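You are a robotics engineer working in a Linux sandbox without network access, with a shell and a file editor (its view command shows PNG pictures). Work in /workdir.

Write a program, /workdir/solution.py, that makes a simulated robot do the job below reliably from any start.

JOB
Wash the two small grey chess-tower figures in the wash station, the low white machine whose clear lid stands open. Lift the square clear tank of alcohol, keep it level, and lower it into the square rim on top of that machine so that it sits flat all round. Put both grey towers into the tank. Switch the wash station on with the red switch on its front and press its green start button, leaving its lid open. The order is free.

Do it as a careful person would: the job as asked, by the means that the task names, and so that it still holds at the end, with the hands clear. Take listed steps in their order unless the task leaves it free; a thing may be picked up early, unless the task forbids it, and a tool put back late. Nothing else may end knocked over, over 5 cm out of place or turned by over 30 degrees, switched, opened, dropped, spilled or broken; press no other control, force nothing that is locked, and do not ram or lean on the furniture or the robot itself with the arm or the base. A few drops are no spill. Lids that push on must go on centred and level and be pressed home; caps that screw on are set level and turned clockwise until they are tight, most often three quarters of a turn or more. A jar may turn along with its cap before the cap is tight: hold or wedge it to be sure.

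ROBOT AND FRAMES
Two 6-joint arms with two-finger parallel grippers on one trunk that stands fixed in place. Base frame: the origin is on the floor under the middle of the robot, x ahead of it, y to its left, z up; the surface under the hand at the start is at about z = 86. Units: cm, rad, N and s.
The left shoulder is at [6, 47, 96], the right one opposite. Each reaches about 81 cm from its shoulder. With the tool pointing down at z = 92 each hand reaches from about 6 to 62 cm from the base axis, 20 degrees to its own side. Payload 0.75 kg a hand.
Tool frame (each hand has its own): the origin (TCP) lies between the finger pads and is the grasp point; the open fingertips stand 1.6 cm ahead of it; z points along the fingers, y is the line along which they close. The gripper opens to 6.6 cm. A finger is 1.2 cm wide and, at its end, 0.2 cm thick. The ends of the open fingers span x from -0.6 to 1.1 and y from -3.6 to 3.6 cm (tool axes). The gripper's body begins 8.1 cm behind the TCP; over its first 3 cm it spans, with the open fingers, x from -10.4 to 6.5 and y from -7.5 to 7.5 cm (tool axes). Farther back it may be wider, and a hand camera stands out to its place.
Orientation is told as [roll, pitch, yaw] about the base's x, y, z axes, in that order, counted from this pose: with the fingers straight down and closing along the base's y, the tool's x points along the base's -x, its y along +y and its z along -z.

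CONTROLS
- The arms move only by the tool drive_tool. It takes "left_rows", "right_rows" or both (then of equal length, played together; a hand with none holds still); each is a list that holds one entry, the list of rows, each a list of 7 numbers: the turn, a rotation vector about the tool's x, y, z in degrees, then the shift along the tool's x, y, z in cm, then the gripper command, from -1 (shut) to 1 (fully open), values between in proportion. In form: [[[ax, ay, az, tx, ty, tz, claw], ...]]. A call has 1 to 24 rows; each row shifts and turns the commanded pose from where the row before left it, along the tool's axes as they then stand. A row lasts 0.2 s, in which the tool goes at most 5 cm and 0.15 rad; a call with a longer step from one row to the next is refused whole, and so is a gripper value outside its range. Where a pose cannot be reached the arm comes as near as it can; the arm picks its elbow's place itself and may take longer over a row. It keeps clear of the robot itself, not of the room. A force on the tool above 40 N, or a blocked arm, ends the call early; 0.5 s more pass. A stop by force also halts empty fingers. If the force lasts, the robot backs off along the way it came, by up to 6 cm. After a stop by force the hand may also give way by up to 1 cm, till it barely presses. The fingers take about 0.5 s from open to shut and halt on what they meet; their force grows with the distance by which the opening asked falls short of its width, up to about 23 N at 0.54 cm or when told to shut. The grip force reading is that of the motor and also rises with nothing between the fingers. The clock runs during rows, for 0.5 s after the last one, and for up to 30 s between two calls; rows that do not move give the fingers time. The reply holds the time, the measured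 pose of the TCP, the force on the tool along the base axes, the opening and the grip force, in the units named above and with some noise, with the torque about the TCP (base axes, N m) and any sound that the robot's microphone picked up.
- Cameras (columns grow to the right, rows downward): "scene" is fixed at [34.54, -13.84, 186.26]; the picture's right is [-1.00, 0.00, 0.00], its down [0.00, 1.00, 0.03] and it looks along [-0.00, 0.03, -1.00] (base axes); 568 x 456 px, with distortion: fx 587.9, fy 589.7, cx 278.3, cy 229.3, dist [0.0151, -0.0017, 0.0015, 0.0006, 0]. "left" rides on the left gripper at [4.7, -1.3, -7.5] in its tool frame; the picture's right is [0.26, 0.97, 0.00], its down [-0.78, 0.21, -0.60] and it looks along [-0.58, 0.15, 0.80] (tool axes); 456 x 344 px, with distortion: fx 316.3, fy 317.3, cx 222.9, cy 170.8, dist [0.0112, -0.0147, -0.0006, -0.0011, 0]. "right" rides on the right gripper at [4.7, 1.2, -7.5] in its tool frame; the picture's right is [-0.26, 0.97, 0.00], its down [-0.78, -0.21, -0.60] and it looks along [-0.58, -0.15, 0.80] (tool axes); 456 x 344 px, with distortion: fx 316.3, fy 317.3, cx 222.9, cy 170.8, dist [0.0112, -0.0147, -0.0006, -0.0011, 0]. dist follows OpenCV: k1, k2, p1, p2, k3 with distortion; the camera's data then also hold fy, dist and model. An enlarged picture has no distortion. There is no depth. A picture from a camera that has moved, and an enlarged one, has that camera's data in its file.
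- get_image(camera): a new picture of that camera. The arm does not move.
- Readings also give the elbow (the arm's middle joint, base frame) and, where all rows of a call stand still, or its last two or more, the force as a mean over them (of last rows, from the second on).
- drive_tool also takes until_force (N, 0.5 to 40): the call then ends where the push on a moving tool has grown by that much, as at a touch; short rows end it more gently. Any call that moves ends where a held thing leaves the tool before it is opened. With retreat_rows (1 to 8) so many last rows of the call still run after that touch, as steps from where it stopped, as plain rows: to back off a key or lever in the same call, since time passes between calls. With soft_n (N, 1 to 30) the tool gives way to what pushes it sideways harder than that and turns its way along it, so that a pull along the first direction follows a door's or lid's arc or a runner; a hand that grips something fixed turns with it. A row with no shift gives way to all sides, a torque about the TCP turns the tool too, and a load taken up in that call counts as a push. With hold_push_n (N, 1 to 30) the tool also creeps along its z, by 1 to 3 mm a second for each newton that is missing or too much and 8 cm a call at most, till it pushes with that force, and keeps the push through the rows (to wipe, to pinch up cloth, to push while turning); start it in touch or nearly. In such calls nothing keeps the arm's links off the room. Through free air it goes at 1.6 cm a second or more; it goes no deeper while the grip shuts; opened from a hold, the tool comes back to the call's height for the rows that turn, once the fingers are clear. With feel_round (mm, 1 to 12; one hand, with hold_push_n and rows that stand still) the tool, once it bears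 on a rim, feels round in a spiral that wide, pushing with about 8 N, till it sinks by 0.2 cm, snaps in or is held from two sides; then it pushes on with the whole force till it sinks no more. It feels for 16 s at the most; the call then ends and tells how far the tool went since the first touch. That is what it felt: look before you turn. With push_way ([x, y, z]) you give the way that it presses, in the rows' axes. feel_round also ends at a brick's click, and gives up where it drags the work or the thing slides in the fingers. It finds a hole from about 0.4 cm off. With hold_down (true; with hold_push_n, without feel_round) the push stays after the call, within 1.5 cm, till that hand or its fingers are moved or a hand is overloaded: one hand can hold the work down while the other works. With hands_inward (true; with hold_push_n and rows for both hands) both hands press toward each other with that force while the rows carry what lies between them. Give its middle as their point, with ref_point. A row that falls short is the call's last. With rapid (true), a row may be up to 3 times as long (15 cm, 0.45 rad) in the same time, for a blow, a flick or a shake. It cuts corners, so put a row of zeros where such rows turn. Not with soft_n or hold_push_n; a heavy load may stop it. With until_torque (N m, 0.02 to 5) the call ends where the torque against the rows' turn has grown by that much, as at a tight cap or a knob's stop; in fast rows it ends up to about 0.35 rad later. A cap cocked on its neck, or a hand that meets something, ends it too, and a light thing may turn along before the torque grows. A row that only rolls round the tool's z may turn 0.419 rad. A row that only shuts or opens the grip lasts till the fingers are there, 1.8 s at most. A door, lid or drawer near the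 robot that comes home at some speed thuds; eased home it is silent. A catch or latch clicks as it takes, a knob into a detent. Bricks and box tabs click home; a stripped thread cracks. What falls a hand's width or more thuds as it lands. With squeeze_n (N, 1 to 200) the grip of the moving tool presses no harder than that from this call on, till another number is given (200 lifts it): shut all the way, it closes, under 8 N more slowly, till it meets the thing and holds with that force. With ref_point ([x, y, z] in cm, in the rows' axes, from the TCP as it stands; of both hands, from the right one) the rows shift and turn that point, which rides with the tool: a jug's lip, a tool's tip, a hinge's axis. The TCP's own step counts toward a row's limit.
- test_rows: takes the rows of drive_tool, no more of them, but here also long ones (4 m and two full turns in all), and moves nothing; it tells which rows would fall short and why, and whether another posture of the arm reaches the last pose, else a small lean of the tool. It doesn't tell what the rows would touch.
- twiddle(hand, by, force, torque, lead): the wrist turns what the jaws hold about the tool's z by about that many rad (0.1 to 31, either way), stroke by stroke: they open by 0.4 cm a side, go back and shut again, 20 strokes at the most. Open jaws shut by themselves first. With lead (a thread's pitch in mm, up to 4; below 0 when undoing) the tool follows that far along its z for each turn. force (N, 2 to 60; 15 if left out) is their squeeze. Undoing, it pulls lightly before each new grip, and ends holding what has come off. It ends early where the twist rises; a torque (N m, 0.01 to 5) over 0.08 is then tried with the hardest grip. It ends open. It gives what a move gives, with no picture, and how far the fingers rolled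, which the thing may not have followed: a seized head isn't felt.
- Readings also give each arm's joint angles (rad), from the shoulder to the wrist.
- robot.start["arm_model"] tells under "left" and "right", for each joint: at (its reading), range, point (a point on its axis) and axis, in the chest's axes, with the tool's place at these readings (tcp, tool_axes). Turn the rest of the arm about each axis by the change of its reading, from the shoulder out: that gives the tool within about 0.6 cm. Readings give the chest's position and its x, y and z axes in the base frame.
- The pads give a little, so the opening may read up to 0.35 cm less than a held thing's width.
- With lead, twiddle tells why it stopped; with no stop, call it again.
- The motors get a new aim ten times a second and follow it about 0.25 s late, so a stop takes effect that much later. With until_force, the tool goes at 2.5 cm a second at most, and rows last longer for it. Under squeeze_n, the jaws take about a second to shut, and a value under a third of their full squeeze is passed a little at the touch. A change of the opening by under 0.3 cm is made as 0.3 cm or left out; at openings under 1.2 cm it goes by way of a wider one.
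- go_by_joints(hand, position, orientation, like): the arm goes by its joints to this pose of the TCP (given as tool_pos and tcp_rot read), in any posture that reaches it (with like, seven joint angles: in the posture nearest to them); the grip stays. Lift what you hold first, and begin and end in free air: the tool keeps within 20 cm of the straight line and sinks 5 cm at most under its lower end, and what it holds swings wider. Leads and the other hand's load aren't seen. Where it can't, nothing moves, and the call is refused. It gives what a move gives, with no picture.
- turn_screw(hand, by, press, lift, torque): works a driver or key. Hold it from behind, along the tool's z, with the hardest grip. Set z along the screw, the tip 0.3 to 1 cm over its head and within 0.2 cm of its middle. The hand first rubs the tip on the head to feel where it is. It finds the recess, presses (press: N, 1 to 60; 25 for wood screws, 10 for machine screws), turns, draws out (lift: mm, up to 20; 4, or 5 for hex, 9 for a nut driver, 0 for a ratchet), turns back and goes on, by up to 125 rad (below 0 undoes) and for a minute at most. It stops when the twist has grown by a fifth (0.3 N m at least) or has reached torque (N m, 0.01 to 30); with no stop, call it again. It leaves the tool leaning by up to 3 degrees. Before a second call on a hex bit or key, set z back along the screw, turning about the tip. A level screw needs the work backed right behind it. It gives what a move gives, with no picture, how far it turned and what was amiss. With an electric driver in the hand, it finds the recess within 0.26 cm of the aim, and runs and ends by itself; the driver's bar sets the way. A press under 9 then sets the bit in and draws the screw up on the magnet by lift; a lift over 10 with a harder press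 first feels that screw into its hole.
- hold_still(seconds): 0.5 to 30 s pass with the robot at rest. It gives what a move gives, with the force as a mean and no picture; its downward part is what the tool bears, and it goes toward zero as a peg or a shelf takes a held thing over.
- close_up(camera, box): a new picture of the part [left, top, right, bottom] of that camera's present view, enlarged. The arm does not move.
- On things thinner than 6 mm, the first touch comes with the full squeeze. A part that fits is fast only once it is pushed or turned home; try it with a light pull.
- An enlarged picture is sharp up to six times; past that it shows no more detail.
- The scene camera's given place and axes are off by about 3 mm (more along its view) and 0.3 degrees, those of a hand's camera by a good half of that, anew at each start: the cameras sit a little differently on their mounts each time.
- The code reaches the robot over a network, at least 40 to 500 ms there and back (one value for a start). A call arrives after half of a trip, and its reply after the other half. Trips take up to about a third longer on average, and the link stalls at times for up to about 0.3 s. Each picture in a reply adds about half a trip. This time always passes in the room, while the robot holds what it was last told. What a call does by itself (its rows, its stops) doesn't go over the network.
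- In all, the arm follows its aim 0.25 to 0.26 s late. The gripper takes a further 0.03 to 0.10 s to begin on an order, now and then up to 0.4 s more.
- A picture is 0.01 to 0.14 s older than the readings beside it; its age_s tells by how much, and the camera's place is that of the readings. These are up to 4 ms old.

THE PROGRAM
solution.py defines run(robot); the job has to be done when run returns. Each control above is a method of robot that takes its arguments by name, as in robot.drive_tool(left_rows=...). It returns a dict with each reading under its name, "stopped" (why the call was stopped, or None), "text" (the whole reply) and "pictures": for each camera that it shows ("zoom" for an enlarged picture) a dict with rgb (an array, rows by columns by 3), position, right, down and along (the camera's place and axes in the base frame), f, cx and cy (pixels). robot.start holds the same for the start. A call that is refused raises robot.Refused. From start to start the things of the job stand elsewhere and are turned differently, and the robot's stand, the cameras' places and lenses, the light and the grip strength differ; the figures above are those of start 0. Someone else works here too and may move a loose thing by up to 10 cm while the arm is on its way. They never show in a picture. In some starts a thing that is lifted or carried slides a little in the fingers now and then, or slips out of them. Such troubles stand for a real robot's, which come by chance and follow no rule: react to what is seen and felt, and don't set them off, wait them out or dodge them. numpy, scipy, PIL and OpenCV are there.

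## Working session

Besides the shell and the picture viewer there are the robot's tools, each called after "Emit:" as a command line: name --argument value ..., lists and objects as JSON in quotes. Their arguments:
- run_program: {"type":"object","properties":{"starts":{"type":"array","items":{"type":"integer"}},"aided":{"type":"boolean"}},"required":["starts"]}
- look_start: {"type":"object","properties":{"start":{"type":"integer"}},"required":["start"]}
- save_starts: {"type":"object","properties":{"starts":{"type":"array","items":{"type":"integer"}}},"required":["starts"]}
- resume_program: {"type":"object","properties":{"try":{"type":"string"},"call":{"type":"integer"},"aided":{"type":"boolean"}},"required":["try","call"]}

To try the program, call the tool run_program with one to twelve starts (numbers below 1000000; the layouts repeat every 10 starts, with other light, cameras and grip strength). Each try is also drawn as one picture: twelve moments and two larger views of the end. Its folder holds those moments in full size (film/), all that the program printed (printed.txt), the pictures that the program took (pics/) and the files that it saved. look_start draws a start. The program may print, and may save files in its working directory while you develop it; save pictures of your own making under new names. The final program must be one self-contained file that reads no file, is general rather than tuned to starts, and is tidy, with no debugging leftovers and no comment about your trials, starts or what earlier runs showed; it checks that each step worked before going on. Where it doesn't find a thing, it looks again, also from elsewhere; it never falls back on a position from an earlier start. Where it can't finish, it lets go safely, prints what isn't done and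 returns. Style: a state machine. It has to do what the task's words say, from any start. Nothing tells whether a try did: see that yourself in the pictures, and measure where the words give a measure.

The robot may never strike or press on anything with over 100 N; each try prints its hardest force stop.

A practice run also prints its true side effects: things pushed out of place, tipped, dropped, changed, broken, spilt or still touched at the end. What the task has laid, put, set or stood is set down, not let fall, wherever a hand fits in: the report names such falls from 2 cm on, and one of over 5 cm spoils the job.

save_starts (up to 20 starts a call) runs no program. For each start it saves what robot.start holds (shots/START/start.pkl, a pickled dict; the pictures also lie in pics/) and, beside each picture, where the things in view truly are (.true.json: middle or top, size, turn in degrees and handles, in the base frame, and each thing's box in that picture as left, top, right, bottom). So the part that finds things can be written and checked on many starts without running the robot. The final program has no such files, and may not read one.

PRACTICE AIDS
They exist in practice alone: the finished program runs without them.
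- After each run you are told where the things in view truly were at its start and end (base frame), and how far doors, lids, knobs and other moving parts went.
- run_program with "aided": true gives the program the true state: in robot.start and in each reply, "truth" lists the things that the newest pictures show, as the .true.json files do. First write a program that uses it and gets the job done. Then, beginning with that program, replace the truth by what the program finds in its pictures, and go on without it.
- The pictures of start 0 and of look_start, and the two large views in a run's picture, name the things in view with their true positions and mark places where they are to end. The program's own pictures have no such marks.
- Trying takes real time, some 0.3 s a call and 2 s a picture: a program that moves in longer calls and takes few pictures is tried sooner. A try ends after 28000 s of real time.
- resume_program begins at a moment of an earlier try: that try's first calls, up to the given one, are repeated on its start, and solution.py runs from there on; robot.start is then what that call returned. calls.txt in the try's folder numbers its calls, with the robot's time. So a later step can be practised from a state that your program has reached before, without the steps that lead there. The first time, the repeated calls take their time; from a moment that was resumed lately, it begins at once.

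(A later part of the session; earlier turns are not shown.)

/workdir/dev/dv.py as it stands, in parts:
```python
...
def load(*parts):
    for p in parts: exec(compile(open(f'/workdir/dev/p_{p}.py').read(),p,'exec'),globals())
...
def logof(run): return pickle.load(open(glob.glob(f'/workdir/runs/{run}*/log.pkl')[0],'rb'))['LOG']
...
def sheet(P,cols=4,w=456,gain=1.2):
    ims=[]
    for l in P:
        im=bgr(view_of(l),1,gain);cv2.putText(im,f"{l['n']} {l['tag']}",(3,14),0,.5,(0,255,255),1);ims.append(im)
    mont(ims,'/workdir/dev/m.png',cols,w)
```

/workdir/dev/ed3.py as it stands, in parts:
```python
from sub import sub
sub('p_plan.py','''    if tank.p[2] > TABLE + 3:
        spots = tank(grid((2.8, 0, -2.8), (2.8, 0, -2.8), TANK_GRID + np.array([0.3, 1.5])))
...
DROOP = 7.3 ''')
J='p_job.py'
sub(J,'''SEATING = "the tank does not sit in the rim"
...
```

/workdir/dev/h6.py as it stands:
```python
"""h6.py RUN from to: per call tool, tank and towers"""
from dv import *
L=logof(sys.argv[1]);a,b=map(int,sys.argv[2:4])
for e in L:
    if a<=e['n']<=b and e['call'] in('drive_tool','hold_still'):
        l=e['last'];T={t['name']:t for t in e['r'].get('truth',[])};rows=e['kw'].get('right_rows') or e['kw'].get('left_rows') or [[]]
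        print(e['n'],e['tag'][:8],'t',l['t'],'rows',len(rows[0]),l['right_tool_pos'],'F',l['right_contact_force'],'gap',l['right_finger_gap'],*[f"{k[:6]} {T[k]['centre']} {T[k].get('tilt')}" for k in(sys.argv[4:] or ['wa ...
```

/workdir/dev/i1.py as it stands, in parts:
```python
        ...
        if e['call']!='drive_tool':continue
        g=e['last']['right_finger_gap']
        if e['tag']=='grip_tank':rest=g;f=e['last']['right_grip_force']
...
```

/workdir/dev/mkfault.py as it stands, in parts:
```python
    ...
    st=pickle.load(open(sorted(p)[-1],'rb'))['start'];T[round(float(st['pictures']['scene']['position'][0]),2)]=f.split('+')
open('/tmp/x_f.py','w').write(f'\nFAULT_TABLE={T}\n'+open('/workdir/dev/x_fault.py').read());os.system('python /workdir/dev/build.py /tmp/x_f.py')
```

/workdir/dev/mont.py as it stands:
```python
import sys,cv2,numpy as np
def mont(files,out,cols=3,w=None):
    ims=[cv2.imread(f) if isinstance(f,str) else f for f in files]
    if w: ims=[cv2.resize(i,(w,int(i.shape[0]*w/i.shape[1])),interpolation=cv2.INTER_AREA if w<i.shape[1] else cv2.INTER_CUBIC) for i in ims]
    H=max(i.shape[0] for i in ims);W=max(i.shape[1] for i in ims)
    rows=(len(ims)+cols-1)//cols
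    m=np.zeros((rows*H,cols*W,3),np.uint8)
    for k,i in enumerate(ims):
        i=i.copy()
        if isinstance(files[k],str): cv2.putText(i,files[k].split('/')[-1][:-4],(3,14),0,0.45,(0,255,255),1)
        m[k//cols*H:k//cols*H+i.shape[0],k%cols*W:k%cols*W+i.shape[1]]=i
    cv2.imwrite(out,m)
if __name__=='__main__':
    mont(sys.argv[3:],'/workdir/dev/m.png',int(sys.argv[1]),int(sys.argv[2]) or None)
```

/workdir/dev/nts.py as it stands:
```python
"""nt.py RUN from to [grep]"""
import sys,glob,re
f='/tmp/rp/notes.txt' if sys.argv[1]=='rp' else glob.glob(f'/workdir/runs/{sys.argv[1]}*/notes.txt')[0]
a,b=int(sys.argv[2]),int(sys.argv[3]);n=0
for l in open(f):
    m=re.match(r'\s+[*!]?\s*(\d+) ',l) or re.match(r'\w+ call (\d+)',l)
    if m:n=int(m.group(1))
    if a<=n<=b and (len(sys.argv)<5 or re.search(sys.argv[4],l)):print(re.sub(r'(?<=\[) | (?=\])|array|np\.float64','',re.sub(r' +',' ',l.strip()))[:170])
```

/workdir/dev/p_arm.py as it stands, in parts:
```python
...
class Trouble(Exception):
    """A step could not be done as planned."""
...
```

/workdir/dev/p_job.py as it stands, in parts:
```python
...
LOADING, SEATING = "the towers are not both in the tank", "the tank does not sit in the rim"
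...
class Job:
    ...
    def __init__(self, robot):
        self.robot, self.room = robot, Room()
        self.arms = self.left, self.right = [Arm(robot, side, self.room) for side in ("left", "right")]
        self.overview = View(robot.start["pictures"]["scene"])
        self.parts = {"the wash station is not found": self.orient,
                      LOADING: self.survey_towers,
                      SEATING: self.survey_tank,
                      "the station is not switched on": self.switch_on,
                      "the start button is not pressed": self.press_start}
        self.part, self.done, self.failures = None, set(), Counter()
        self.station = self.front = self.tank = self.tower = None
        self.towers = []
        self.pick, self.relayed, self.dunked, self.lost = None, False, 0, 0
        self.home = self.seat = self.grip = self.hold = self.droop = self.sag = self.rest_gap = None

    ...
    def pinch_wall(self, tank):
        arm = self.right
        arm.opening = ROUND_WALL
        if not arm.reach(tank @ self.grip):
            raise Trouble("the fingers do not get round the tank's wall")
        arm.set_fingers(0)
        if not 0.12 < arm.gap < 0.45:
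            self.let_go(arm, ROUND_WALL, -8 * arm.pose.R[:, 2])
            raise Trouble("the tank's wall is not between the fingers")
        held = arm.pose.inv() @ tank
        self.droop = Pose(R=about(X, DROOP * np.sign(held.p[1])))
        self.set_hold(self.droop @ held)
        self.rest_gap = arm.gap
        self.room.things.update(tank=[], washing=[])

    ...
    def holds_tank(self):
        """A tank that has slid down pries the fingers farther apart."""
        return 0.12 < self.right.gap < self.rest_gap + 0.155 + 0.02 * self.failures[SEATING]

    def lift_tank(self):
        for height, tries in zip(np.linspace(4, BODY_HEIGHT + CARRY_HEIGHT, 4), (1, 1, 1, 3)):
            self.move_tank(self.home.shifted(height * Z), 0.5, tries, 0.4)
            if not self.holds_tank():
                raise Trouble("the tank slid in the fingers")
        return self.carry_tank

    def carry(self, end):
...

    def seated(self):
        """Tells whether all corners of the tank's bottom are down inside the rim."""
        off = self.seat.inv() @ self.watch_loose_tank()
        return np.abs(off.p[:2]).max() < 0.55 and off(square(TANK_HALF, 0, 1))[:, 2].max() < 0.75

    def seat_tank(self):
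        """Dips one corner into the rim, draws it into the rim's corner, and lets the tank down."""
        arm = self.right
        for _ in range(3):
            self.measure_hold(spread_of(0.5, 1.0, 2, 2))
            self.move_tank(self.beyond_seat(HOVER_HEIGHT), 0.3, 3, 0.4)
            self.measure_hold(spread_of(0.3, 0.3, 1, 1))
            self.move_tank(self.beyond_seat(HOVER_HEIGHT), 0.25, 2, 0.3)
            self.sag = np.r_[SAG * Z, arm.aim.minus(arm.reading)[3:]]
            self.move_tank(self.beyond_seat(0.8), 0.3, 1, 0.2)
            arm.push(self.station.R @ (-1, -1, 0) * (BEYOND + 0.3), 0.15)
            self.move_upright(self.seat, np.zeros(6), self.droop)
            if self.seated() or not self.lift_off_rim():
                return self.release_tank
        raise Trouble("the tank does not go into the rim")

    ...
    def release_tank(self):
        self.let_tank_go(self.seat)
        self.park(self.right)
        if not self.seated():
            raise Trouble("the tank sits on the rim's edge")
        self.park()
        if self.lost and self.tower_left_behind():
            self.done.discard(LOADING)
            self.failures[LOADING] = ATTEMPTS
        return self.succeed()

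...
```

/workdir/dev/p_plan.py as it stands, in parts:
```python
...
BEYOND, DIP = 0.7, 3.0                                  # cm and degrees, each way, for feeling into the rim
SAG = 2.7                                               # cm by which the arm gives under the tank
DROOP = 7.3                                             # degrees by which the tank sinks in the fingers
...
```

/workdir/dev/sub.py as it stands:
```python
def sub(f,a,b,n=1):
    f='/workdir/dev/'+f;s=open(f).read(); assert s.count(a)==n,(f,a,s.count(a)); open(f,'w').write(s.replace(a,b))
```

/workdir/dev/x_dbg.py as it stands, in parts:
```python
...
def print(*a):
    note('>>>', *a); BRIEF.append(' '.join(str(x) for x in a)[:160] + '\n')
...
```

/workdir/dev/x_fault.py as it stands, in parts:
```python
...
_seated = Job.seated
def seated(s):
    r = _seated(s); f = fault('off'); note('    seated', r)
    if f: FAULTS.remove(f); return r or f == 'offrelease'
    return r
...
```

Emit:
run_program --starts '[13,14,20]' --aided true

```text
start 13: the program ran to its end; ended at 365 s after 196 calls; force stops 0; side effects: none; picture: runs/021_start13/film.png
truly, at the start (base frame, cm): wash tank middle [42.0, -24.0, 91.0], turned 180.0 degrees; wash station tank seat top [46.0, -3.0, 92.0], turned -90.0 degrees; sticky tower figure middle [30.2, 4.6, 88.6], turned -42.0 degrees; washed tower figure middle [41.9, 11.9, 88.6], turned 66.0 degrees; wash station power switch middle [34.4, 5.4, 89.1], slid to 0.0 (shut 0.0, open 1.4); wash station start button middle [34.8, -10.9, 89.1], slid to -0.0 (shut 0.0, open 0.3); resin printer power switch middle [34.1, -37.1, 89.1], slid to 0.0 (shut 0.0, open 1.4); resin printer lid middle [45.9, -45.5, 108.3], turned to -0.0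 degrees (shut 0.0, open 92.0); wash station middle [46.0, -3.0, 89.6], turned -90.0 degrees; uv chamber start button middle [34.1, 26.6, 89.1], slid to -0.0 (shut 0.0, open 0.3); uv chamber lid middle [44.9, 35.0, 101.7], turned to -0.0 degrees (shut 0.0, open 92.0); wash station lid middle [63.8, -3.0, 102.9], turned to 92.0 degrees (shut 0.0, open 92.0); uv chamber middle [45.0, 35.0, 96.0], turned -90.0 degrees; resin printer middle [46.0, -50.0, 101.0], turned -90.0 degrees
truly, at the end (base frame, cm): wash tank middle [45.8, -3.1, 97.0], turned -90.0 degrees; wash station tank seat top [46.0, -3.0, 92.0], turned -90.0 degrees; sticky tower figure middle [46.1, -6.3, 97.2], turned 77.0 degrees; washed tower figure middle [46.3, -1.4, 97.2], turned 158.0 degrees; wash station power switch middle [34.4, 4.0, 89.1], slid to 1.4 (shut 0.0, open 1.4); wash station start button middle [34.8, -10.9, 89.1], slid to -0.0 (shut 0.0, open 0.3); resin printer power switch middle [34.1, -37.1, 89.1], slid to 0.0 (shut 0.0, open 1.4); uv chamber lid middle [44.9, 35.0, 101.7], turned to -0.0 degrees (shut 0.0, open 92.0); resin printer lid middle [45.9, -45.5, 108.3], turned to -0.0 degrees (shut 0.0, open 92.0); uv chamber start button middle [34.1, 26.6, 89.1], slid to -0.0 (shut 0.0, open 0.3); uv chamber middle [45.0, 35.0, 96.0], turned -90.0 degrees; resin printer middle [46.0, -50.0, 101.0], turned -90.0 degrees
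truly, parts that move: wash station power switch slides from 0 (shut) to 14 (open) mm: 0 at the start, 0 to 14 on the way, 14 at the end; wash station start button slides from 0 (shut) to 3 (open) mm: -0 at the start, -0 to 3 on the way, -0 at the end; resin printer power switch slides from 0 (shut) to 14 (open) mm: 0 at the start, 0 to 0 on the way, 0 at the end; resin printer lid turns from 0 (shut) to 92 (open) degrees: -0 at the start, -0 to -0 on the way, -0 at the end; uv chamber start button slides from 0 (shut) to 3 (open) mm: -0 at the start, -0 to -0 on the way, -0 at the end; uv chamber lid turns from 0 (shut) to 92 (open) degrees: -0 at the start, -0 to -0 on the way, -0 at the end; wash station lid turns from 0 (shut) to 92 (open) degrees: 92 at the start, 92 to 92 on the way, 92 at the end; uv chamber power switch slides from 0 (shut) to 14 (open) mm: 0 at the start, 0 to 0 on the way, 0 at the end
faults ['off', 'liftdrop0.7']
fetch_tower: the tower is not where it was
injected liftdrop0.7 4 6
fetch_tower: the tower is not in the fingers
The job is done.
t 364.8 calls 196 pics 71 cpu 81

start 14: the program ran to its end; ended at 361 s after 186 calls; force stops 2, the hardest at 40 N; side effects: none; picture: runs/021_start14/film.png
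truly, at the start (base frame, cm): wash tank middle [47.0, -29.0, 91.0], turned 180.0 degrees; wash station tank seat top [51.0, -8.0, 92.0], turned -90.0 degrees; sticky tower figure middle [31.9, -3.3, 88.6], turned -113.0 degrees; washed tower figure middle [51.8, 8.5, 88.6], turned 52.0 degrees; wash station power switch middle [39.4, 0.4, 89.1], slid to 0.0 (shut 0.0, open 1.4); wash station start button middle [39.8, -15.9, 89.1], slid to -0.0 (shut 0.0, open 0.3); uv chamber power switch middle [38.7, 38.9, 89.1], slid to 0.0 (shut 0.0, open 1.4); uv chamber lid middle [49.9, 30.0, 101.7], turned to -0.0 degrees (shut 0.0, open 92.0); resin printer power switch middle [39.1, -42.1, 89.1], slid to 0.0 (shut 0.0, open 1.4); resin printer lid middle [50.9, -50.5, 108.3], turned to -0.0 degrees (shut 0.0, open 92.0); uv chamber middle [50.0, 30.0, 96.0], turned -90.0 degrees; wash station middle [51.0, -8.0, 89.6], turned -90.0 degrees; uv chamber start button middle [39.1, 21.6, 89.1], slid to -0.0 (shut 0.0, open 0.3); model car body middle [36.0, 75.0, 88.0], turned -90.0 degrees; resin printer middle [51.0, -55.0, 101.0], turned -90.0 degrees; model car body middle [47.0, 75.0, 88.0], turned -90.0 degrees
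truly, at the end (base frame, cm): wash tank middle [51.0, -8.2, 97.0], turned -90.0 degrees; sticky tower figure middle [50.0, -5.1, 97.2], turned -45.0 degrees; washed tower figure middle [53.0, -6.3, 96.1], turned 149.0 degrees; wash station power switch middle [39.4, -1.0, 89.1], slid to 1.4 (shut 0.0, open 1.4); wash station start button middle [39.8, -15.9, 89.1], slid to -0.0 (shut 0.0, open 0.3); resin printer power switch middle [39.1, -42.1, 89.1], slid to 0.0 (shut 0.0, open 1.4); uv chamber power switch middle [38.7, 38.9, 89.1], slid to 0.0 (shut 0.0, open 1.4); uv chamber lid middle [49.9, 30.0, 101.7], turned to -0.0 degrees (shut 0.0, open 92.0); uv chamber start button middle [39.1, 21.6, 89.1], slid to -0.0 (shut 0.0, open 0.3); resin printer lid middle [50.9, -50.5, 108.3], turned to -0.0 degrees (shut 0.0, open 92.0); uv chamber middle [50.0, 30.0, 96.0], turned -90.0 degrees; resin printer middle [51.0, -55.0, 101.0], turned -90.0 degrees; resin printer print button middle [39.6, -67.4, 89.1], slid to -0.0 (shut 0.0, open 0.3)
truly, parts that move: wash station power switch slides from 0 (shut) to 14 (open) mm: 0 at the start, 0 to 14 on the way, 14 at the end; wash station start button slides from 0 (shut) to 3 (open) mm: -0 at the start, -0 to 3 on the way, -0 at the end; uv chamber power switch slides from 0 (shut) to 14 (open) mm: 0 at the start, 0 to 0 on the way, 0 at the end; uv chamber lid turns from 0 (shut) to 92 (open) degrees: -0 at the start, -0 to -0 on the way, -0 at the end; resin printer power switch slides from 0 (shut) to 14 (open) mm: 0 at the start, 0 to 0 on the way, 0 at the end; resin printer lid turns from 0 (shut) to 92 (open) degrees: -0 at the start, -0 to -0 on the way, -0 at the end; uv chamber start button slides from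 0 (shut) to 3 (open) mm: -0 at the start, -0 to -0 on the way, -0 at the end; wash station lid turns from 0 (shut) to 92 (open) degrees: 92 at the start, 92 to 92 on the way, 92 at the end
faults ['offrelease', 'slide0.4']
injected slide0.4 3 9
lift_tank: the tank slid in the fingers
! 89 recover stopped in row 1 (right hand): the held thing left the tool; the commanded pose is now the measured one ['stopped in row 1 (right hand): the held thing left 
release_tank: the tank sits on the rim's edge
! 138 seat_tank stopped in row 5 (right hand): the force on the tool passed its limit at 40 N (the readings are from after the stop); the commanded pose is now the measur
! 145 seat_tank stopped in row 10 (right hand): the force on the tool passed its limit at 40 N (the readings are from after the stop); the commanded pose is now the measu
The job is done.
t 361.2 calls 186 pics 60 cpu 51

start 20: the program ran to its end; ended at 381 s after 217 calls; force stops 4, the hardest at 40 N; side effects: none; picture: runs/021_start20/film.png
truly, at the start (base frame, cm): wash tank middle [47.0, -29.0, 91.0], turned -180.0 degrees; wash station tank seat top [51.0, -8.0, 92.0], turned -90.0 degrees; sticky tower figure middle [32.7, 16.0, 88.6], turned 27.0 degrees; washed tower figure middle [37.3, 6.9, 88.6], turned -24.0 degrees; wash station power switch middle [39.4, 0.4, 89.1], slid to 0.0 (shut 0.0, open 1.4); wash station start button middle [39.8, -15.9, 89.1], slid to -0.0 (shut 0.0, open 0.3); uv chamber power switch middle [38.6, 38.9, 89.1], slid to 0.0 (shut 0.0, open 1.4); uv chamber lid middle [49.8, 30.0, 101.7], turned to -0.0 degrees (shut 0.0, open 92.0); resin printer power switch middle [39.1, -42.1, 89.1], slid to 0.0 (shut 0.0, open 1.4); uv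 chamber middle [50.0, 30.0, 96.0], turned -90.0 degrees; wash station middle [51.0, -8.0, 89.6], turned -90.0 degrees; resin printer lid middle [50.9, -50.5, 108.3], turned to -0.0 degrees (shut 0.0, open 92.0); uv chamber start button middle [39.1, 21.6, 89.1], slid to -0.0 (shut 0.0, open 0.3); model car body middle [36.0, 75.0, 88.0], turned -90.0 degrees; model car body middle [47.0, 75.0, 88.0], turned -90.0 degrees; wash station lid middle [68.8, -8.0, 102.9], turned to 92.0 degrees (shut 0.0, open 92.0)
truly, at the end (base frame, cm): wash tank middle [50.8, -8.2, 97.0], turned -90.0 degrees; sticky tower figure middle [50.7, -10.7, 97.2], turned 66.0 degrees; washed tower figure middle [50.4, -6.4, 97.2], turned 25.0 degrees; wash station power switch middle [39.4, -1.0, 89.1], slid to 1.4 (shut 0.0, open 1.4); wash station start button middle [39.8, -15.9, 89.1], slid to -0.0 (shut 0.0, open 0.3); resin printer power switch middle [39.1, -42.1, 89.1], slid to 0.0 (shut 0.0, open 1.4); uv chamber lid middle [49.8, 30.0, 101.7], turned to -0.0 degrees (shut 0.0, open 92.0); uv chamber start button middle [39.1, 21.6, 89.1], slid to -0.0 (shut 0.0, open 0.3); resin printer lid middle [50.9, -50.5, 108.3], turned to -0.0 degrees (shut 0.0, open 92.0); uv chamber middle [50.0, 30.0, 96.0], turned -90.0 degrees; resin printer middle [51.0, -55.0, 101.0], turned -90.0 degrees
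truly, parts that move: wash station power switch slides from 0 (shut) to 14 (open) mm: 0 at the start, 0 to 14 on the way, 14 at the end; wash station start button slides from 0 (shut) to 3 (open) mm: -0 at the start, -0 to 3 on the way, -0 at the end; uv chamber power switch slides from 0 (shut) to 14 (open) mm: 0 at the start, 0 to 0 on the way, 0 at the end; uv chamber lid turns from 0 (shut) to 92 (open) degrees: -0 at the start, -0 to -0 on the way, -0 at the end; resin printer power switch slides from 0 (shut) to 14 (open) mm: 0 at the start, 0 to 0 on the way, 0 at the end; resin printer lid turns from 0 (shut) to 92 (open) degrees: -0 at the start, -0 to -0 on the way, -0 at the end; uv chamber start button slides from 0 (shut) to 3 (open) mm: -0 at the start, -0 to -0 on the way, -0 at the end; wash station lid turns from 0 (shut) to 92 (open) degrees: 92 at the start, 92 to 92 on the way, 92 at the end
faults ['slide0.6', 'off']
injected slide0.6 6 10
lift_tank: the tank slid in the fingers
! 137 seat_tank stopped in row 5 (right hand): the force on the tool passed its limit at 40 N (the readings are from after the stop); the commanded pose is now the measur
! 144 seat_tank stopped in row 21 (right hand): the force on the tool passed its limit at 40 N (the readings are from after the stop); the commanded pose is now the measu
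release_tank: the tank sits on the rim's edge
! 163 seat_tank stopped in row 3 (right hand): the force on the tool passed its limit at 40 N (the readings are from after the stop); the commanded pose is now the measur
! 174 seat_tank stopped in row 12 (right hand): the force on the tool passed its limit at 40 N (the readings are from after the stop); the commanded pose is now the measu
The job is done.
t 380.9 calls 217 pics 66 cpu 74
```

```bash
cd /workdir/dev; python nts.py 021_start20 128 178 | grep -v 'refit_station\|fit_station\|tower figure\|fit_tank_over' | sed 's/the force on the tool.*//; s/ clear.*//' | cut -c1-150
```

```text
128 r reach True at [47.13 -23.01 103.88] miss [-0.11 -0.08 0.05] lag [-0.2 0.4 -2.8] F [3.1, 2.2, -21.2] gap 0.4 slack 12
carry_tank call 128 t 240.7
seat_tank call 130 t 249.3
* 131 wash tank ([50.7, -7.7, 101.0], 3, -91.0, None)
tank over seat [-0.11 0.55 4.06] [4.9 -1.8 -0.2] middle [-0.27 0.12 9.04]
133 r reach True at [45.42 -6.21 101.46] miss [-0.05 0.11 0.14] lag [-0.3 -0.1 -2.5] F [-19.7, -15.4, -17.2] gap 0.42 slack 8
* 134 wash tank ([51.8, -6.1, 99.5], 3, -90.0, None)
tank over seat [0.93 1.93 2.45] [2. -0.6 0.3] middle [0.88 1.74 7.44]
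! 137 seat_tank 255.8 stopped in row 5 (right hand): 
138 r reach False at [45.42 -5.99 100.27] miss [-0.2 -0.25 1.25] lag [0. -0. -0.] F [4.8, 1.9, 1.7] gap 0.42 slack 9
139 r reach True at [45.26 -6.21 100.06] miss [-0.04 -0.03 -0.45] lag [0.1 0. 0.4] F [13.7, 9.6, 7.8] gap 0.42 slack 10
140 r push True at [44.46 -7.06 99.86] lag [0.3 0.2 0.2] F [19.4, 16.0, 5.7] gap 0.4 slack 11
141 r push True at [44.4 -7.16 99.87] lag [0.2 0.1 0.8] F [-14.5, -9.7, -0.9] gap 0.31 slack 8
* 142 wash tank ([50.7, -7.0, 98.2], 8, -89.0, None)
tank over seat [0.12 1.43 1.25] [4.6 -4.8 0.8] middle [-0.29 1.02 6.21]
seated False
! 144 seat_tank 269.2 stopped in row 21 (right hand): 
145 r push False at [44.54 -7.25 99.9] lag [0. 0. 0.] F [8.6, 6.6, 6.3] gap 0.42 slack 9
146 r push True at [44.61 -7.28 99.89] lag [0.1 0. 0.1] F [-13.7, -7.4, -4.8] gap 0.31 slack 8
release_tank call 146 t 272.0
147 r set_fingers at [44.53 -7.33 99.79] lag [0. -0. -0.] F [-16.5, -11.3, -5.6] gap 2.79 slack 8
148 r push True at [44.47 -11.42 105.92] lag [0.1 -0.1 -0.8] F [1.2, 0.0, -9.2] gap 2.79 slack 7
149 r travel at [19.85 -36.19 112.05] lag [-0.1 -0.1 0.1] F [7.4, 3.5, 7.6] gap 6.6 slack 22
* 150 wash tank ([50.8, -7.1, 97.6], 6, -90.0, None)
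tank over seat [-0.1 1.38 0.61] [4.8 -1. 0.2] middle [-0.18 0.96 5.59]
seated False
>>> release_tank: the tank sits on the rim's edge
recover call 151 t 279.6
152 l travel at [19.83 36.09 112.16] lag [-0.2 0. 0.2] F [5.0, -7.2, 8.7] gap 6.6 slack 22
survey_tank call 152 t 283.2
regrip_tank call 152 t 283.2
153 l travel at [31.45 11.7 105.87] lag [-0.1 0.3 -0.8] F [-7.6, 12.2, -7.6] gap 6.6 slack 14
tank over seat [-0.11 1.41 0.6] [4.9 -0.9 0.1] middle [-0.18 0.98 5.58]
156 r travel at [44.51 -11.81 105.53] lag [0.1 -0.1 0.] F [-15.3, -8.7, -5.9] gap 6.6 slack 8
156 r reach True at [44.51 -11.81 105.53] miss [-0.06 0.08 0.] lag [0.1 -0.1 0.] F [-15.3, -8.7, -5.9] gap 6.6 slack 8
157 r reach True at [44.53 -7.21 98.93] miss [0.03 0.06 0.04] lag [0.1 -0.2 -0.] F [-0.3, -1.7, 4.3] gap 2.79 slack 9
158 r set_fingers at [44.66 -7.16 98.84] lag [0.3 -0.1 -0.1] F [7.9, 2.7, 8.8] gap 0.29 slack 9
159 r push True at [44.73 -7.01 99.03] lag [0.3 -0. -4.5] F [21.7, 16.0, -17.3] gap 0.4 slack 9
seat_tank call 159 t 299.6
* 160 wash tank ([50.9, -7.2, 97.8], 5, -91.0, None)
tank over seat [-0.11 1.15 0.82] [4. -0.1 -0.4] middle [-0.11 0.79 5.8]
! 163 seat_tank 303.5 stopped in row 3 (right hand): 
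164 r reach True at [45.4 -7.3 99.72] miss [-0.15 -0.09 0.99] lag [-0. 0. -0.] F [-3.0, -1.1, -4.2] gap 0.4 slack 9
* 165 wash tank ([51.7, -7.6, 98.6], 4, -92.0, None)
tank over seat [0.78 0.65 1.65] [4. -0.2 -1.3] middle [0.76 0.3 6.64]
168 r reach False at [45.09 -7.31 99.44] miss [-0.05 0.01 1.17] lag [0.2 -0.1 -2.6] F [10.8, 8.6, -13.3] gap 0.4 slack 9
169 r reach True at [44.93 -7.27 99.17] miss [0.11 -0.03 -0.46] lag [0.1 -0.1 -2.1] F [21.7, 16.6, -4.7] gap 0.4 slack 10
170 r push True at [44.35 -8.31 98.65] lag [0.5 -0.1 -2.6] F [30.3, 22.4, -8.1] gap 0.4 slack 11
171 r push True at [44.64 -8.35 98.63] lag [0.8 -0.1 0.5] F [-11.4, -7.5, -7.1] gap 0.29 slack 8
* 172 wash tank ([50.8, -8.4, 97.3], 3, -90.0, None)
tank over seat [-0.17 -0.15 0.4] [2.4 -0.9 -0.1] middle [-0.25 -0.36 5.39]
seated False
! 174 seat_tank 320.3 stopped in row 12 (right hand): 
175 r push False at [44.57 -8.2 98.37] lag [0. 0. 0.] F [-10.0, -4.8, -9.4] gap 0.33 slack 9
176 r push True at [44.67 -8.13 98.29] lag [0.1 0.1 -0.] F [-14.4, -7.7, -6.5] gap 0.31 slack 8
release_tank call 176 t 322.8
177 r set_fingers at [44.55 -8.3 98.27] lag [-0. -0.1 -0.] F [-16.2, -11.5, -4.5] gap 2.79 slack 8
178 r push True at [45. -11.91 104.71] lag [0.2 -0. -0.7] F [1.2, 1.7, -8.5] gap 2.79 slack 6
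```

```bash
cd /workdir/dev; python h6.py 021_start14 84 93; python h6.py 021_start20 97 112 | grep -v 'grip_tan'
```

```text
84 grip_tan t 168.9 rows 3 [46.82, -23.02, 92.21] F [5.1, 2.6, -3.0] gap 0.3 wash t [47.0, -29.0, 91.0] 0
86 lift_tan t 172.2 rows 10 [46.29, -23.11, 95.21] F [-12.9, -12.0, -11.5] gap 0.4 wash t [46.3, -29.3, 93.9] 1
87 lift_tan t 174.8 rows 9 [47.01, -23.02, 98.1] F [1.2, 0.1, -17.4] gap 0.45 wash t [46.3, -28.8, 91.6] 5
88 lift_tan t 177.1 rows 8 [47.01, -22.8, 101.91] F [2.1, 2.9, -7.4] gap 0.72 wash t [46.4, -26.5, 91.9] 9
89 recover t 178.4 rows 13 [47.13, -22.78, 102.77] F [-1.2, -1.7, -2.5] gap 0.0 wash t [46.4, -26.2, 91.0] 0
90 recover t 179.6 rows 0 [47.13, -22.79, 102.78] F [-1.7, -2.4, -1.4] gap 0.0 wash t [46.4, -26.2, 91.0] 0
91 recover t 181.4 rows 5 [47.21, -22.73, 102.21] F [9.4, 9.5, -0.4] gap 0.0 wash t [46.4, -26.2, 91.0] 0
92 recover t 184.3 rows 3 [47.19, -22.8, 102.22] F [-3.9, -4.2, -2.5] gap 2.8 wash t [46.4, -26.2, 91.0] 0
93 recover t 186.6 rows 8 [43.31, -22.78, 109.22] F [2.2, 0.4, -7.1] gap 2.8 wash t [46.4, -26.2, 91.0] 0
100 survey_t t 192.5 rows 11 [19.17, -36.36, 112.26] F [4.2, 3.8, 2.3] gap 6.6 wash t [47.0, -29.0, 91.0] 0
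109 lift_tan t 205.2 rows 11 [46.39, -23.28, 95.14] F [-13.7, -13.2, -12.4] gap 0.4 wash t [46.3, -29.2, 93.7] 0
110 lift_tan t 207.9 rows 10 [47.31, -23.38, 99.78] F [1.1, 0.8, -9.3] gap 0.0 wash t [46.8, -29.4, 91.0] 0
111 recover t 209.3 rows 3 [47.32, -23.41, 99.91] F [2.0, 0.2, -8.4] gap 2.79 wash t [46.8, -29.4, 91.0] 0
112 recover t 211.8 rows 9 [43.27, -22.2, 106.58] F [1.4, -0.1, -8.8] gap 2.79 wash t [46.8, -29.4, 91.0] 0
```

```bash
cd /workdir/dev; python - <<'E'
from sub import sub
J='p_job.py'
sub(J,"self.sag = self.rest_gap = None","self.sag = self.gap_limit = None")
sub(J,"        self.rest_gap = arm.gap\n","        self.gap_limit = arm.gap + 0.155\n")
sub(J,"self.right.gap < self.rest_gap + 0.155 + 0.02 * self.failures[SEATING]","self.right.gap < self.gap_limit + 0.02 * self.failures[SEATING]")
sub(J,'''                raise Trouble("the tank slid in the fingers")
''','''                raise Trouble("the tank slid in the fingers")
            self.gap_limit = min(self.gap_limit, self.right.gap + 0.045)
''')
sub(J,'''    def seated(self):
        """Tells whether all corners of the tank's bottom are down inside the rim."""''','''    def seated(self, within):
        """Tells whether all corners of the tank's bottom are inside the rim, and within this height of the seat."""''')
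sub(J,"[:, 2].max() < 0.75","[:, 2].max() < within")
sub(J,"if self.seated() or not","if self.seated(1.05) or not")
sub(J,"if not self.seated():","if not self.seated(0.75):")
sub('p_plan.py',"SAG = 2.7 ","SAG = 3.0 ")
sub('x_fault.py',"def seated(s):\n    r = _seated(s);","def seated(s, w):\n    r = _seated(s, w);")
E
python nts.py 021_start13 118 160 | grep -v 'refit_station\|fit_station\|tower figure\|fit_tank_over' | sed 's/the force on the tool.*//; s/ clear.*//' | cut -c1-150;  python nts.py 021_start14 132 150 | grep -v 'refit_station\|fit_station\|tower figure\|fit_tank_over' | sed 's/the force on the tool.*//; s/ clear.*//' | cut -c1-150
```

```text
119 r reach True at [41.58 -17.87 92.44] miss [-0.06 -0.02 0.05] lag [-0.2 0.1 -0.2] F [1.5, 4.3, 6.2] gap 2.79 slack 19
120 r set_fingers at [41.59 -17.79 92.35] lag [-0.2 0.2 -0.3] F [0.9, 5.3, 8.2] gap 0.29 slack 19
* 121 wash tank ([42.0, -24.3, 91.0], 0, -180.0, None)
changed 0.0
lift_tank call 121 t 235.4
122 r reach False at [41.19 -18.03 95.05] miss [0.4 0.24 1.3] lag [-0.5 -0.1 -1.5] F [-11.3, -13.9, -12.9] gap 0.4 slack 16
123 r reach True at [41.54 -17.61 97.67] miss [0.04 -0.17 1.18] lag [-0.5 0.1 -2.7] F [2.0, 0.4, -22.0] gap 0.4 slack 15
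124 r reach True at [41.75 -17.51 101.54] miss [-0.16 -0.28 -0.19] lag [-0.3 0.4 -2.5] F [-0.2, 0.8, -20.9] gap 0.42 slack 13
125 r reach True at [41.67 -17.7 103.68] miss [-0.09 -0.09 0.18] lag [-0.2 0.4 -2.7] F [0.8, 1.6, -21.0] gap 0.42 slack 12
carry_tank call 125 t 245.9
seat_tank call 127 t 254.9
* 128 wash tank ([46.1, -3.3, 98.9], 4, -91.0, None)
tank over seat [0.24 -0. 2.1] [3.7 -1.5 -0.8] middle [0.1 -0.32 7.09]
130 r reach True at [39.21 -1.27 102.97] miss [0.04 0.1 0.15] lag [-0.3 -0.3 -2.7] F [-9.7, -12.6, -12.6] gap 0.42 slack 8
* 131 wash tank ([46.6, -1.3, 99.3], 5, -90.0, None)
tank over seat [0.81 2.01 2.34] [3.8 -0.1 0.3] middle [0.8 1.68 7.33]
134 r reach True at [39.13 -1.11 102.26] miss [-0.06 -0.08 0.9] lag [0. 0.1 -3.8] F [18.0, 21.8, -6.3] gap 0.42 slack 8
135 r reach True at [38.98 -1.16 101.63] miss [0.09 -0.03 -0.36] lag [-0.1 0.1 -3.5] F [17.1, 22.9, -4.2] gap 0.4 slack 9
136 r push True at [38.07 -2.2 101.51] lag [-0. 0.1 -3.6] F [19.1, 22.2, -6.4] gap 0.4 slack 10
137 r push True at [38.67 -2.81 101.41] lag [0.6 -0.6 0.5] F [-11.6, -20.2, 3.4] gap 0.29 slack 8
* 138 wash tank ([45.8, -2.9, 97.6], 5, -90.0, None)
tank over seat [-0.29 0.64 0.64] [4.5 -0.2 0.5] middle [-0.31 0.25 5.63]
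seated False
140 r push True at [38.12 -2.27 101.46] lag [0.1 0. -4.3] F [23.2, 25.3, -8.2] gap 0.42 slack 10
* 141 wash tank ([45.6, -2.3, 98.0], 7, -90.0, None)
tank over seat [-0.25 1.28 1.07] [5. -3.2 0.3] middle [-0.52 0.84 6.04]
145 r reach True at [39.4 -2.48 103.62] miss [-0.24 -0.08 -0.36] lag [-0.1 -0.1 -2.2] F [1.9, 1.4, -2.8] gap 0.42 slack 8
* 146 wash tank ([46.8, -2.6, 100.0], 6, -91.0, None)
tank over seat [0.95 0.77 3.1] [4.4 -3.2 1.8] middle [0.67 0.39 8.08]
* 147 wash tank ([46.8, -2.6, 99.5], 6, -91.0, None)
149 r reach True at [39.11 -2.14 103.21] miss [0.09 -0.01 0.07] lag [-0.3 -0.1 -2.7] F [-17.5, -19.5, -18.4] gap 0.42 slack 8
150 r reach True at [39.42 -2.05 101.84] miss [-0.21 -0.1 -0.46] lag [-0.1 -0. -2.2] F [3.9, 5.9, 0.1] gap 0.37 slack 9
151 r push True at [38.54 -2.93 101.46] lag [-0. 0.1 -2.6] F [17.6, 21.1, -4.3] gap 0.42 slack 10
152 r push True at [38.66 -2.78 100.84] lag [0.1 0.2 -0.1] F [-8.7, -7.2, -3.6] gap 0.29 slack 7
* 153 wash tank ([45.8, -3.1, 97.0], 0, -90.0, None)
tank over seat [-0.31 0.01 0.1] [0.4 0.3 0.7] middle [-0.29 -0.03 5.1]
seated True
release_tank call 154 t 302.4
155 r set_fingers at [38.51 -2.93 100.45] lag [-0. 0. -0.5] F [-12.7, -12.9, -4.6] gap 2.77 slack 7
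156 r push True at [38.39 -6.66 106.85] lag [-0. 0. -1.2] F [-0.9, 0.5, -8.0] gap 2.77 slack 6
157 r travel at [19.7 -36.12 111.95] lag [-0.3 -0.1 -0.] F [5.0, 5.4, 7.0] gap 6.58 slack 22
tank over seat [-0.37 0.04 0.11] [0.6 0.5 0.8] middle [-0.32 -0.01 5.11]
seated True
160 l travel at [19.7 36.29 112.2] lag [-0.3 0.3 0.3] F [6.8, -5.7, 7.2] gap 6.6 slack 22
switch_on call 160 t 314.6
132 r travel at [46.69 -14.2 105.34] lag [-0.1 0. -0.1] F [-8.6, -10.1, -1.5] gap 6.58 slack 9
132 r reach True at [46.69 -14.2 105.34] miss [0.06 -0.03 0.11] lag [-0.1 0. -0.1] F [-8.6, -10.1, -1.5] gap 6.58 slack 9
133 r reach True at [50.78 -13.63 98.51] miss [0.01 -0.02 0.06] lag [-0.1 0. -0.2] F [-11.2, -10.3, -2.2] gap 2.77 slack 9
134 r set_fingers at [50.85 -13.5 98.53] lag [-0. 0.1 -0.2] F [-6.3, -4.1, 0.9] gap 0.3 slack 9
135 r push True at [50.84 -13.57 99.24] lag [-0. 0.1 -4.3] F [25.3, 22.9, -10.0] gap 0.4 slack 10
seat_tank call 135 t 283.3
* 136 wash tank ([51.1, -7.3, 98.0], 2, -90.0, None)
tank over seat [-0. 0.97 1.04] [2.1 -0.3 0.3] middle [-0.02 0.78 6.04]
! 138 seat_tank 285.9 stopped in row 5 (right hand): 
139 r reach False at [50.95 -13.68 99.01] miss [0.27 -0.26 1.75] lag [-0. -0. -0.1] F [-0.8, -1.9, -2.3] gap 0.38 slack 10
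* 140 wash tank ([51.1, -7.4, 97.8], 3, -90.0, None)
tank over seat [0.1 0.93 0.94] [2.5 -0.6 0.4] middle [0.05 0.71 5.94]
* 141 wash tank ([51.1, -7.4, 97.8], 4, -90.0, None)
143 r reach False at [51.01 -13.79 99.15] miss [0.23 -0.17 1.51] lag [-0.5 0.3 -3.3] F [2.5, 6.4, -17.4] gap 0.38 slack 10
144 r reach True at [51.01 -13.81 99.15] miss [0.23 -0.15 -0.38] lag [-0.7 0.4 -2.9] F [13.2, 16.5, -5.9] gap 0.4 slack 11
! 145 seat_tank 296.5 stopped in row 10 (right hand): 
146 r push False at [50.83 -14.69 98.57] lag [0. 0. -0.] F [-1.6, -1.8, -0.8] gap 0.4 slack 12
147 r push True at [50.84 -14.33 98.55] lag [0. 0.4 0.3] F [-11.9, -10.3, -1.8] gap 0.3 slack 9
* 148 wash tank ([51.0, -8.2, 97.0], 0, -90.0, None)
tank over seat [-0.12 -0.05 0.16] [0.6 0.2 0.7] middle [-0.1 -0.1 5.16]
seated True
release_tank call 149 t 300.7
150 r set_fingers at [50.8 -14.29 98.52] lag [-0. 0.4 0.3] F [1.1, 2.1, 0.7] gap 2.8 slack 9
```

```bash
cd /workdir/dev; python h6.py 021_start13 121 128; cat h4.py; python - <<'E'
from dv import *
L=logof('021_start13')
for e in L:
    if 121<=e['n']<=127 and e['call']=='drive_tool':print(e['n'],[l for l in e['r']['text'].split('\n') if l.startswith(('right_ft','right_grip','heard'))], list(e['r'].get('pictures',{})))
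E
```

```text
122 lift_tan t 238.4 rows 10 [42.03, -18.03, 94.96] F [-11.3, -13.9, -12.9] gap 0.4 wash t [41.3, -24.7, 91.1] 1
123 lift_tan t 241.2 rows 10 [42.4, -17.62, 97.59] F [2.0, 0.4, -22.0] gap 0.4 wash t [41.7, -24.3, 93.7] 0
124 lift_tan t 243.9 rows 10 [42.62, -17.52, 101.46] F [-0.2, 0.8, -20.9] gap 0.42 wash t [42.1, -24.1, 97.5] 2
125 lift_tan t 245.9 rows 6 [42.55, -17.71, 103.6] F [0.8, 1.6, -21.0] gap 0.42 wash t [42.1, -24.3, 99.6] 2
126 carry_ta t 251.6 rows 24 [39.04, -6.91, 102.81] F [-13.9, -15.7, -14.7] gap 0.42 wash t [44.5, -10.4, 99.5] 4
127 carry_ta t 254.9 rows 12 [39.39, -3.06, 101.84] F [-17.0, -17.3, -17.2] gap 0.42 wash t [46.0, -3.3, 98.9] 4
"""h4.py RUNS: where carried things sit in the tool's frame, call by call"""
from dv import *
for f in sorted(sum([glob.glob(f'/workdir/runs/{r}*/log.pkl') for r in sys.argv[1:]],[])):
    L=pickle.load(open(f,'rb'))['LOG'];run=f.split('/')[3];seq={}
    for e in L:
        l=e['last']
        for s in('left','right'):
            if not .1<l[s+'_finger_gap']<2.7 or e['call']!='drive_tool':continue
            tool=tool_of(l,s)
            for t in e['r'].get('truth',[]):
                if ('tower' in t['name'] and l[s+'_finger_gap']>1.5) or (t['name']=='wash tank' and l[s+'_finger_gap']<1):
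                    p=tool.inv()(np.array(t['centre']))
                    if np.linalg.norm(p)<(5 if 'tower' in t['name'] else 10):seq.setdefault((t['name'][:6],s),[]).append((e['n'],p,t.get('tilt')))
    for k,v in seq.items():
        P=np.array([p for n,p,t in v]);d=np.linalg.norm(np.diff(P,axis=0),axis=1) if len(P)>1 else [0]
        print(run,k,'n',len(v),'range',np.ptp(P,axis=0).round(1),'max step %.1f at %d'%(max(d),v[int(np.argmax(d))][0]),'max tilt',max(t or 0 for n,p,t in v))
122 ['right_ft_torque: [0.78, -0.35, 0.34]', 'right_grip_force: 33.4'] []
123 ['right_ft_torque: [1.08, -0.09, 0.19]', 'right_grip_force: 32.8'] []
124 ['right_ft_torque: [0.83, -0.44, 0.16]', 'right_grip_force: 32.7'] []
125 ['right_ft_torque: [0.84, -0.39, 0.18]', 'right_grip_force: 33.0'] []
126 ['right_ft_torque: [-0.12, 0.81, -0.09]', 'right_grip_force: 33.1'] []
127 ['right_ft_torque: [0.25, 0.39, -0.13]', 'right_grip_force: 33.3'] []
```

```bash
cd /workdir/dev; tail -8 dv.py; ls ../runs | tr '\n' ' '; python - <<'E'
from dv import *
for f in sorted(glob.glob('/workdir/runs/0[01]*/log.pkl')):
    if f.split('/')[3][:3]>'015':continue
    D=pickle.load(open(f,'rb'));L=D['LOG'] if isinstance(D,dict) else D
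    try:print(f.split('/')[3],[(e.get('n',i),e['tag'],e['last']['right_finger_gap']) for i,e in enumerate(L) if e.get('kw',{}).get('camera')=='right' and e['last']['right_finger_gap']<1])
    except Exception as x:print(f,repr(x),list(L[0])[:8] if isinstance(L[0],dict) else type(L[0]))
E
```

```text
def pics(L,tags=None,cam=None):
    return [l for l in L if l['r'].get('pictures') and (tags is None or l['tag'] in tags) and (cam is None or l['kw'].get('camera') in cam)]
def view_of(l): return View(list(l['r']['pictures'].values())[0])
def sheet(P,cols=4,w=456,gain=1.2):
    ims=[]
    for l in P:
        im=bgr(view_of(l),1,gain);cv2.putText(im,f"{l['n']} {l['tag']}",(3,14),0,.5,(0,255,255),1);ims.append(im)
    mont(ims,'/workdir/dev/m.png',cols,w)
002_start0 003_start0 004_start0 004_start4 004_start7 005_start4 006_start4 007_start4 007_start6 008_start4 009_start0 009_start4 009_start6 010_start4 011_start9 012_start0 013_start0 014_start0 015_start0 015_start3 015_start6 016_start3 016_start6 017_start0 017_start1 017_start6 018_start2 018_start4 018_start5 018_start7 018_start8 018_start9 019_start13 019_start14 019_start16 019_start18 019_start20 019_start21 019_start25 019_start27 020_start13 020_start14 020_start20 020_start27 021_start13 021_start14 021_start20 003_start0 []
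004_start0 []
004_start4 []
004_start7 []
005_start4 []
006_start4 []
007_start4 []
007_start6 []
008_start4 [(112, 'tankshut', 0.27), (115, 'tanklift', 0.51), (118, 'tanklift', 0.54), (122, 'tankcarry', 0.51), (128, 'level', 0.51), (134, 'ready', 0.36), (138, 'dip', 0.27), (142, 'dip', 0.27), (146, 'push', 0.27), (150, 'down', 0.3), (169, 'switch', 0.0), (171, 'switch', 0.0), (173, 'switch', 0.0), (175, 'switch', 0.0), (177, 'switch', 0.0), (179, 'switch', 0.0), (197, 'button', 0.0), (199, 'button', 0.0), (201, 'button', 0.0), (203, 'button', 0.0), (205, 'button', 0.0), (207, 'button', 0.0)]
009_start0 [(12, 'tankshut', 0.29), (14, 'tanklift', 0.41), (16, 'tanklift', 0.41), (19, 'tanklift', 0.29), (29, 'tankshut', 0.29), (31, 'tanklift', 0.41), (33, 'tanklift', 0.41), (36, 'tanklift', 0.29), (50, 'tankshut', 0.29), (52, 'tanklift', 0.41), (54, 'tanklift', 0.41), (57, 'tanklift', 0.29)]
009_start4 [(11, 'tankshut', 0.27), (13, 'tanklift', 0.39), (15, 'tanklift', 0.39), (18, 'tanklift', 0.3), (30, 'tankshut', 0.27), (32, 'tanklift', 0.39), (34, 'tanklift', 0.39), (37, 'tanklift', 0.27), (49, 'tankshut', 0.27), (51, 'tanklift', 0.39), (53, 'tanklift', 0.39), (56, 'tanklift', 0.27)]
009_start6 [(11, 'tankshut', 0.3), (13, 'tanklift', 0.4), (15, 'tanklift', 0.4), (18, 'tanklift', 0.3), (29, 'tankshut', 0.28), (31, 'tanklift', 0.4), (33, 'tanklift', 0.4), (36, 'tanklift', 0.3), (50, 'tankshut', 0.3), (52, 'tanklift', 0.4), (54, 'tanklift', 0.4), (57, 'tanklift', 0.3)]
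010_start4 [(1, '', 0.27), (3, '', 0.33), (5, '', 0.39), (7, '', 0.39), (9, '', 0.39), (11, '', 0.51)]
011_start9 [(139, 'tankshut', 0.3), (141, 'tanklift', 0.38), (144, 'tanklift', 0.38), (150, 'tankcarry', 0.38), (186, 'switch', 0.0), (188, 'switch', 0.0), (190, 'switch', 0.0), (208, 'button', 0.0), (210, 'button', 0.0), (212, 'button', 0.0), (214, 'button', 0.0), (216, 'button', 0.0), (218, 'button', 0.0), (220, 'button', 0.0)]
014_start0 []
015_start0 []
015_start3 []
015_start6 []
```

```bash
cd /workdir/dev; python - <<'E'
from dv import *
A=logof('008_start4');B=logof('009_start4');C=logof('011_start9')
g=lambda L,ns:[e for e in L if e['n'] in ns]
sheet(g(A,(112,115,122))+g(C,(139,141,150))+g(B,(11,13,15)),3,400)
E
```

```text
(no output)
```

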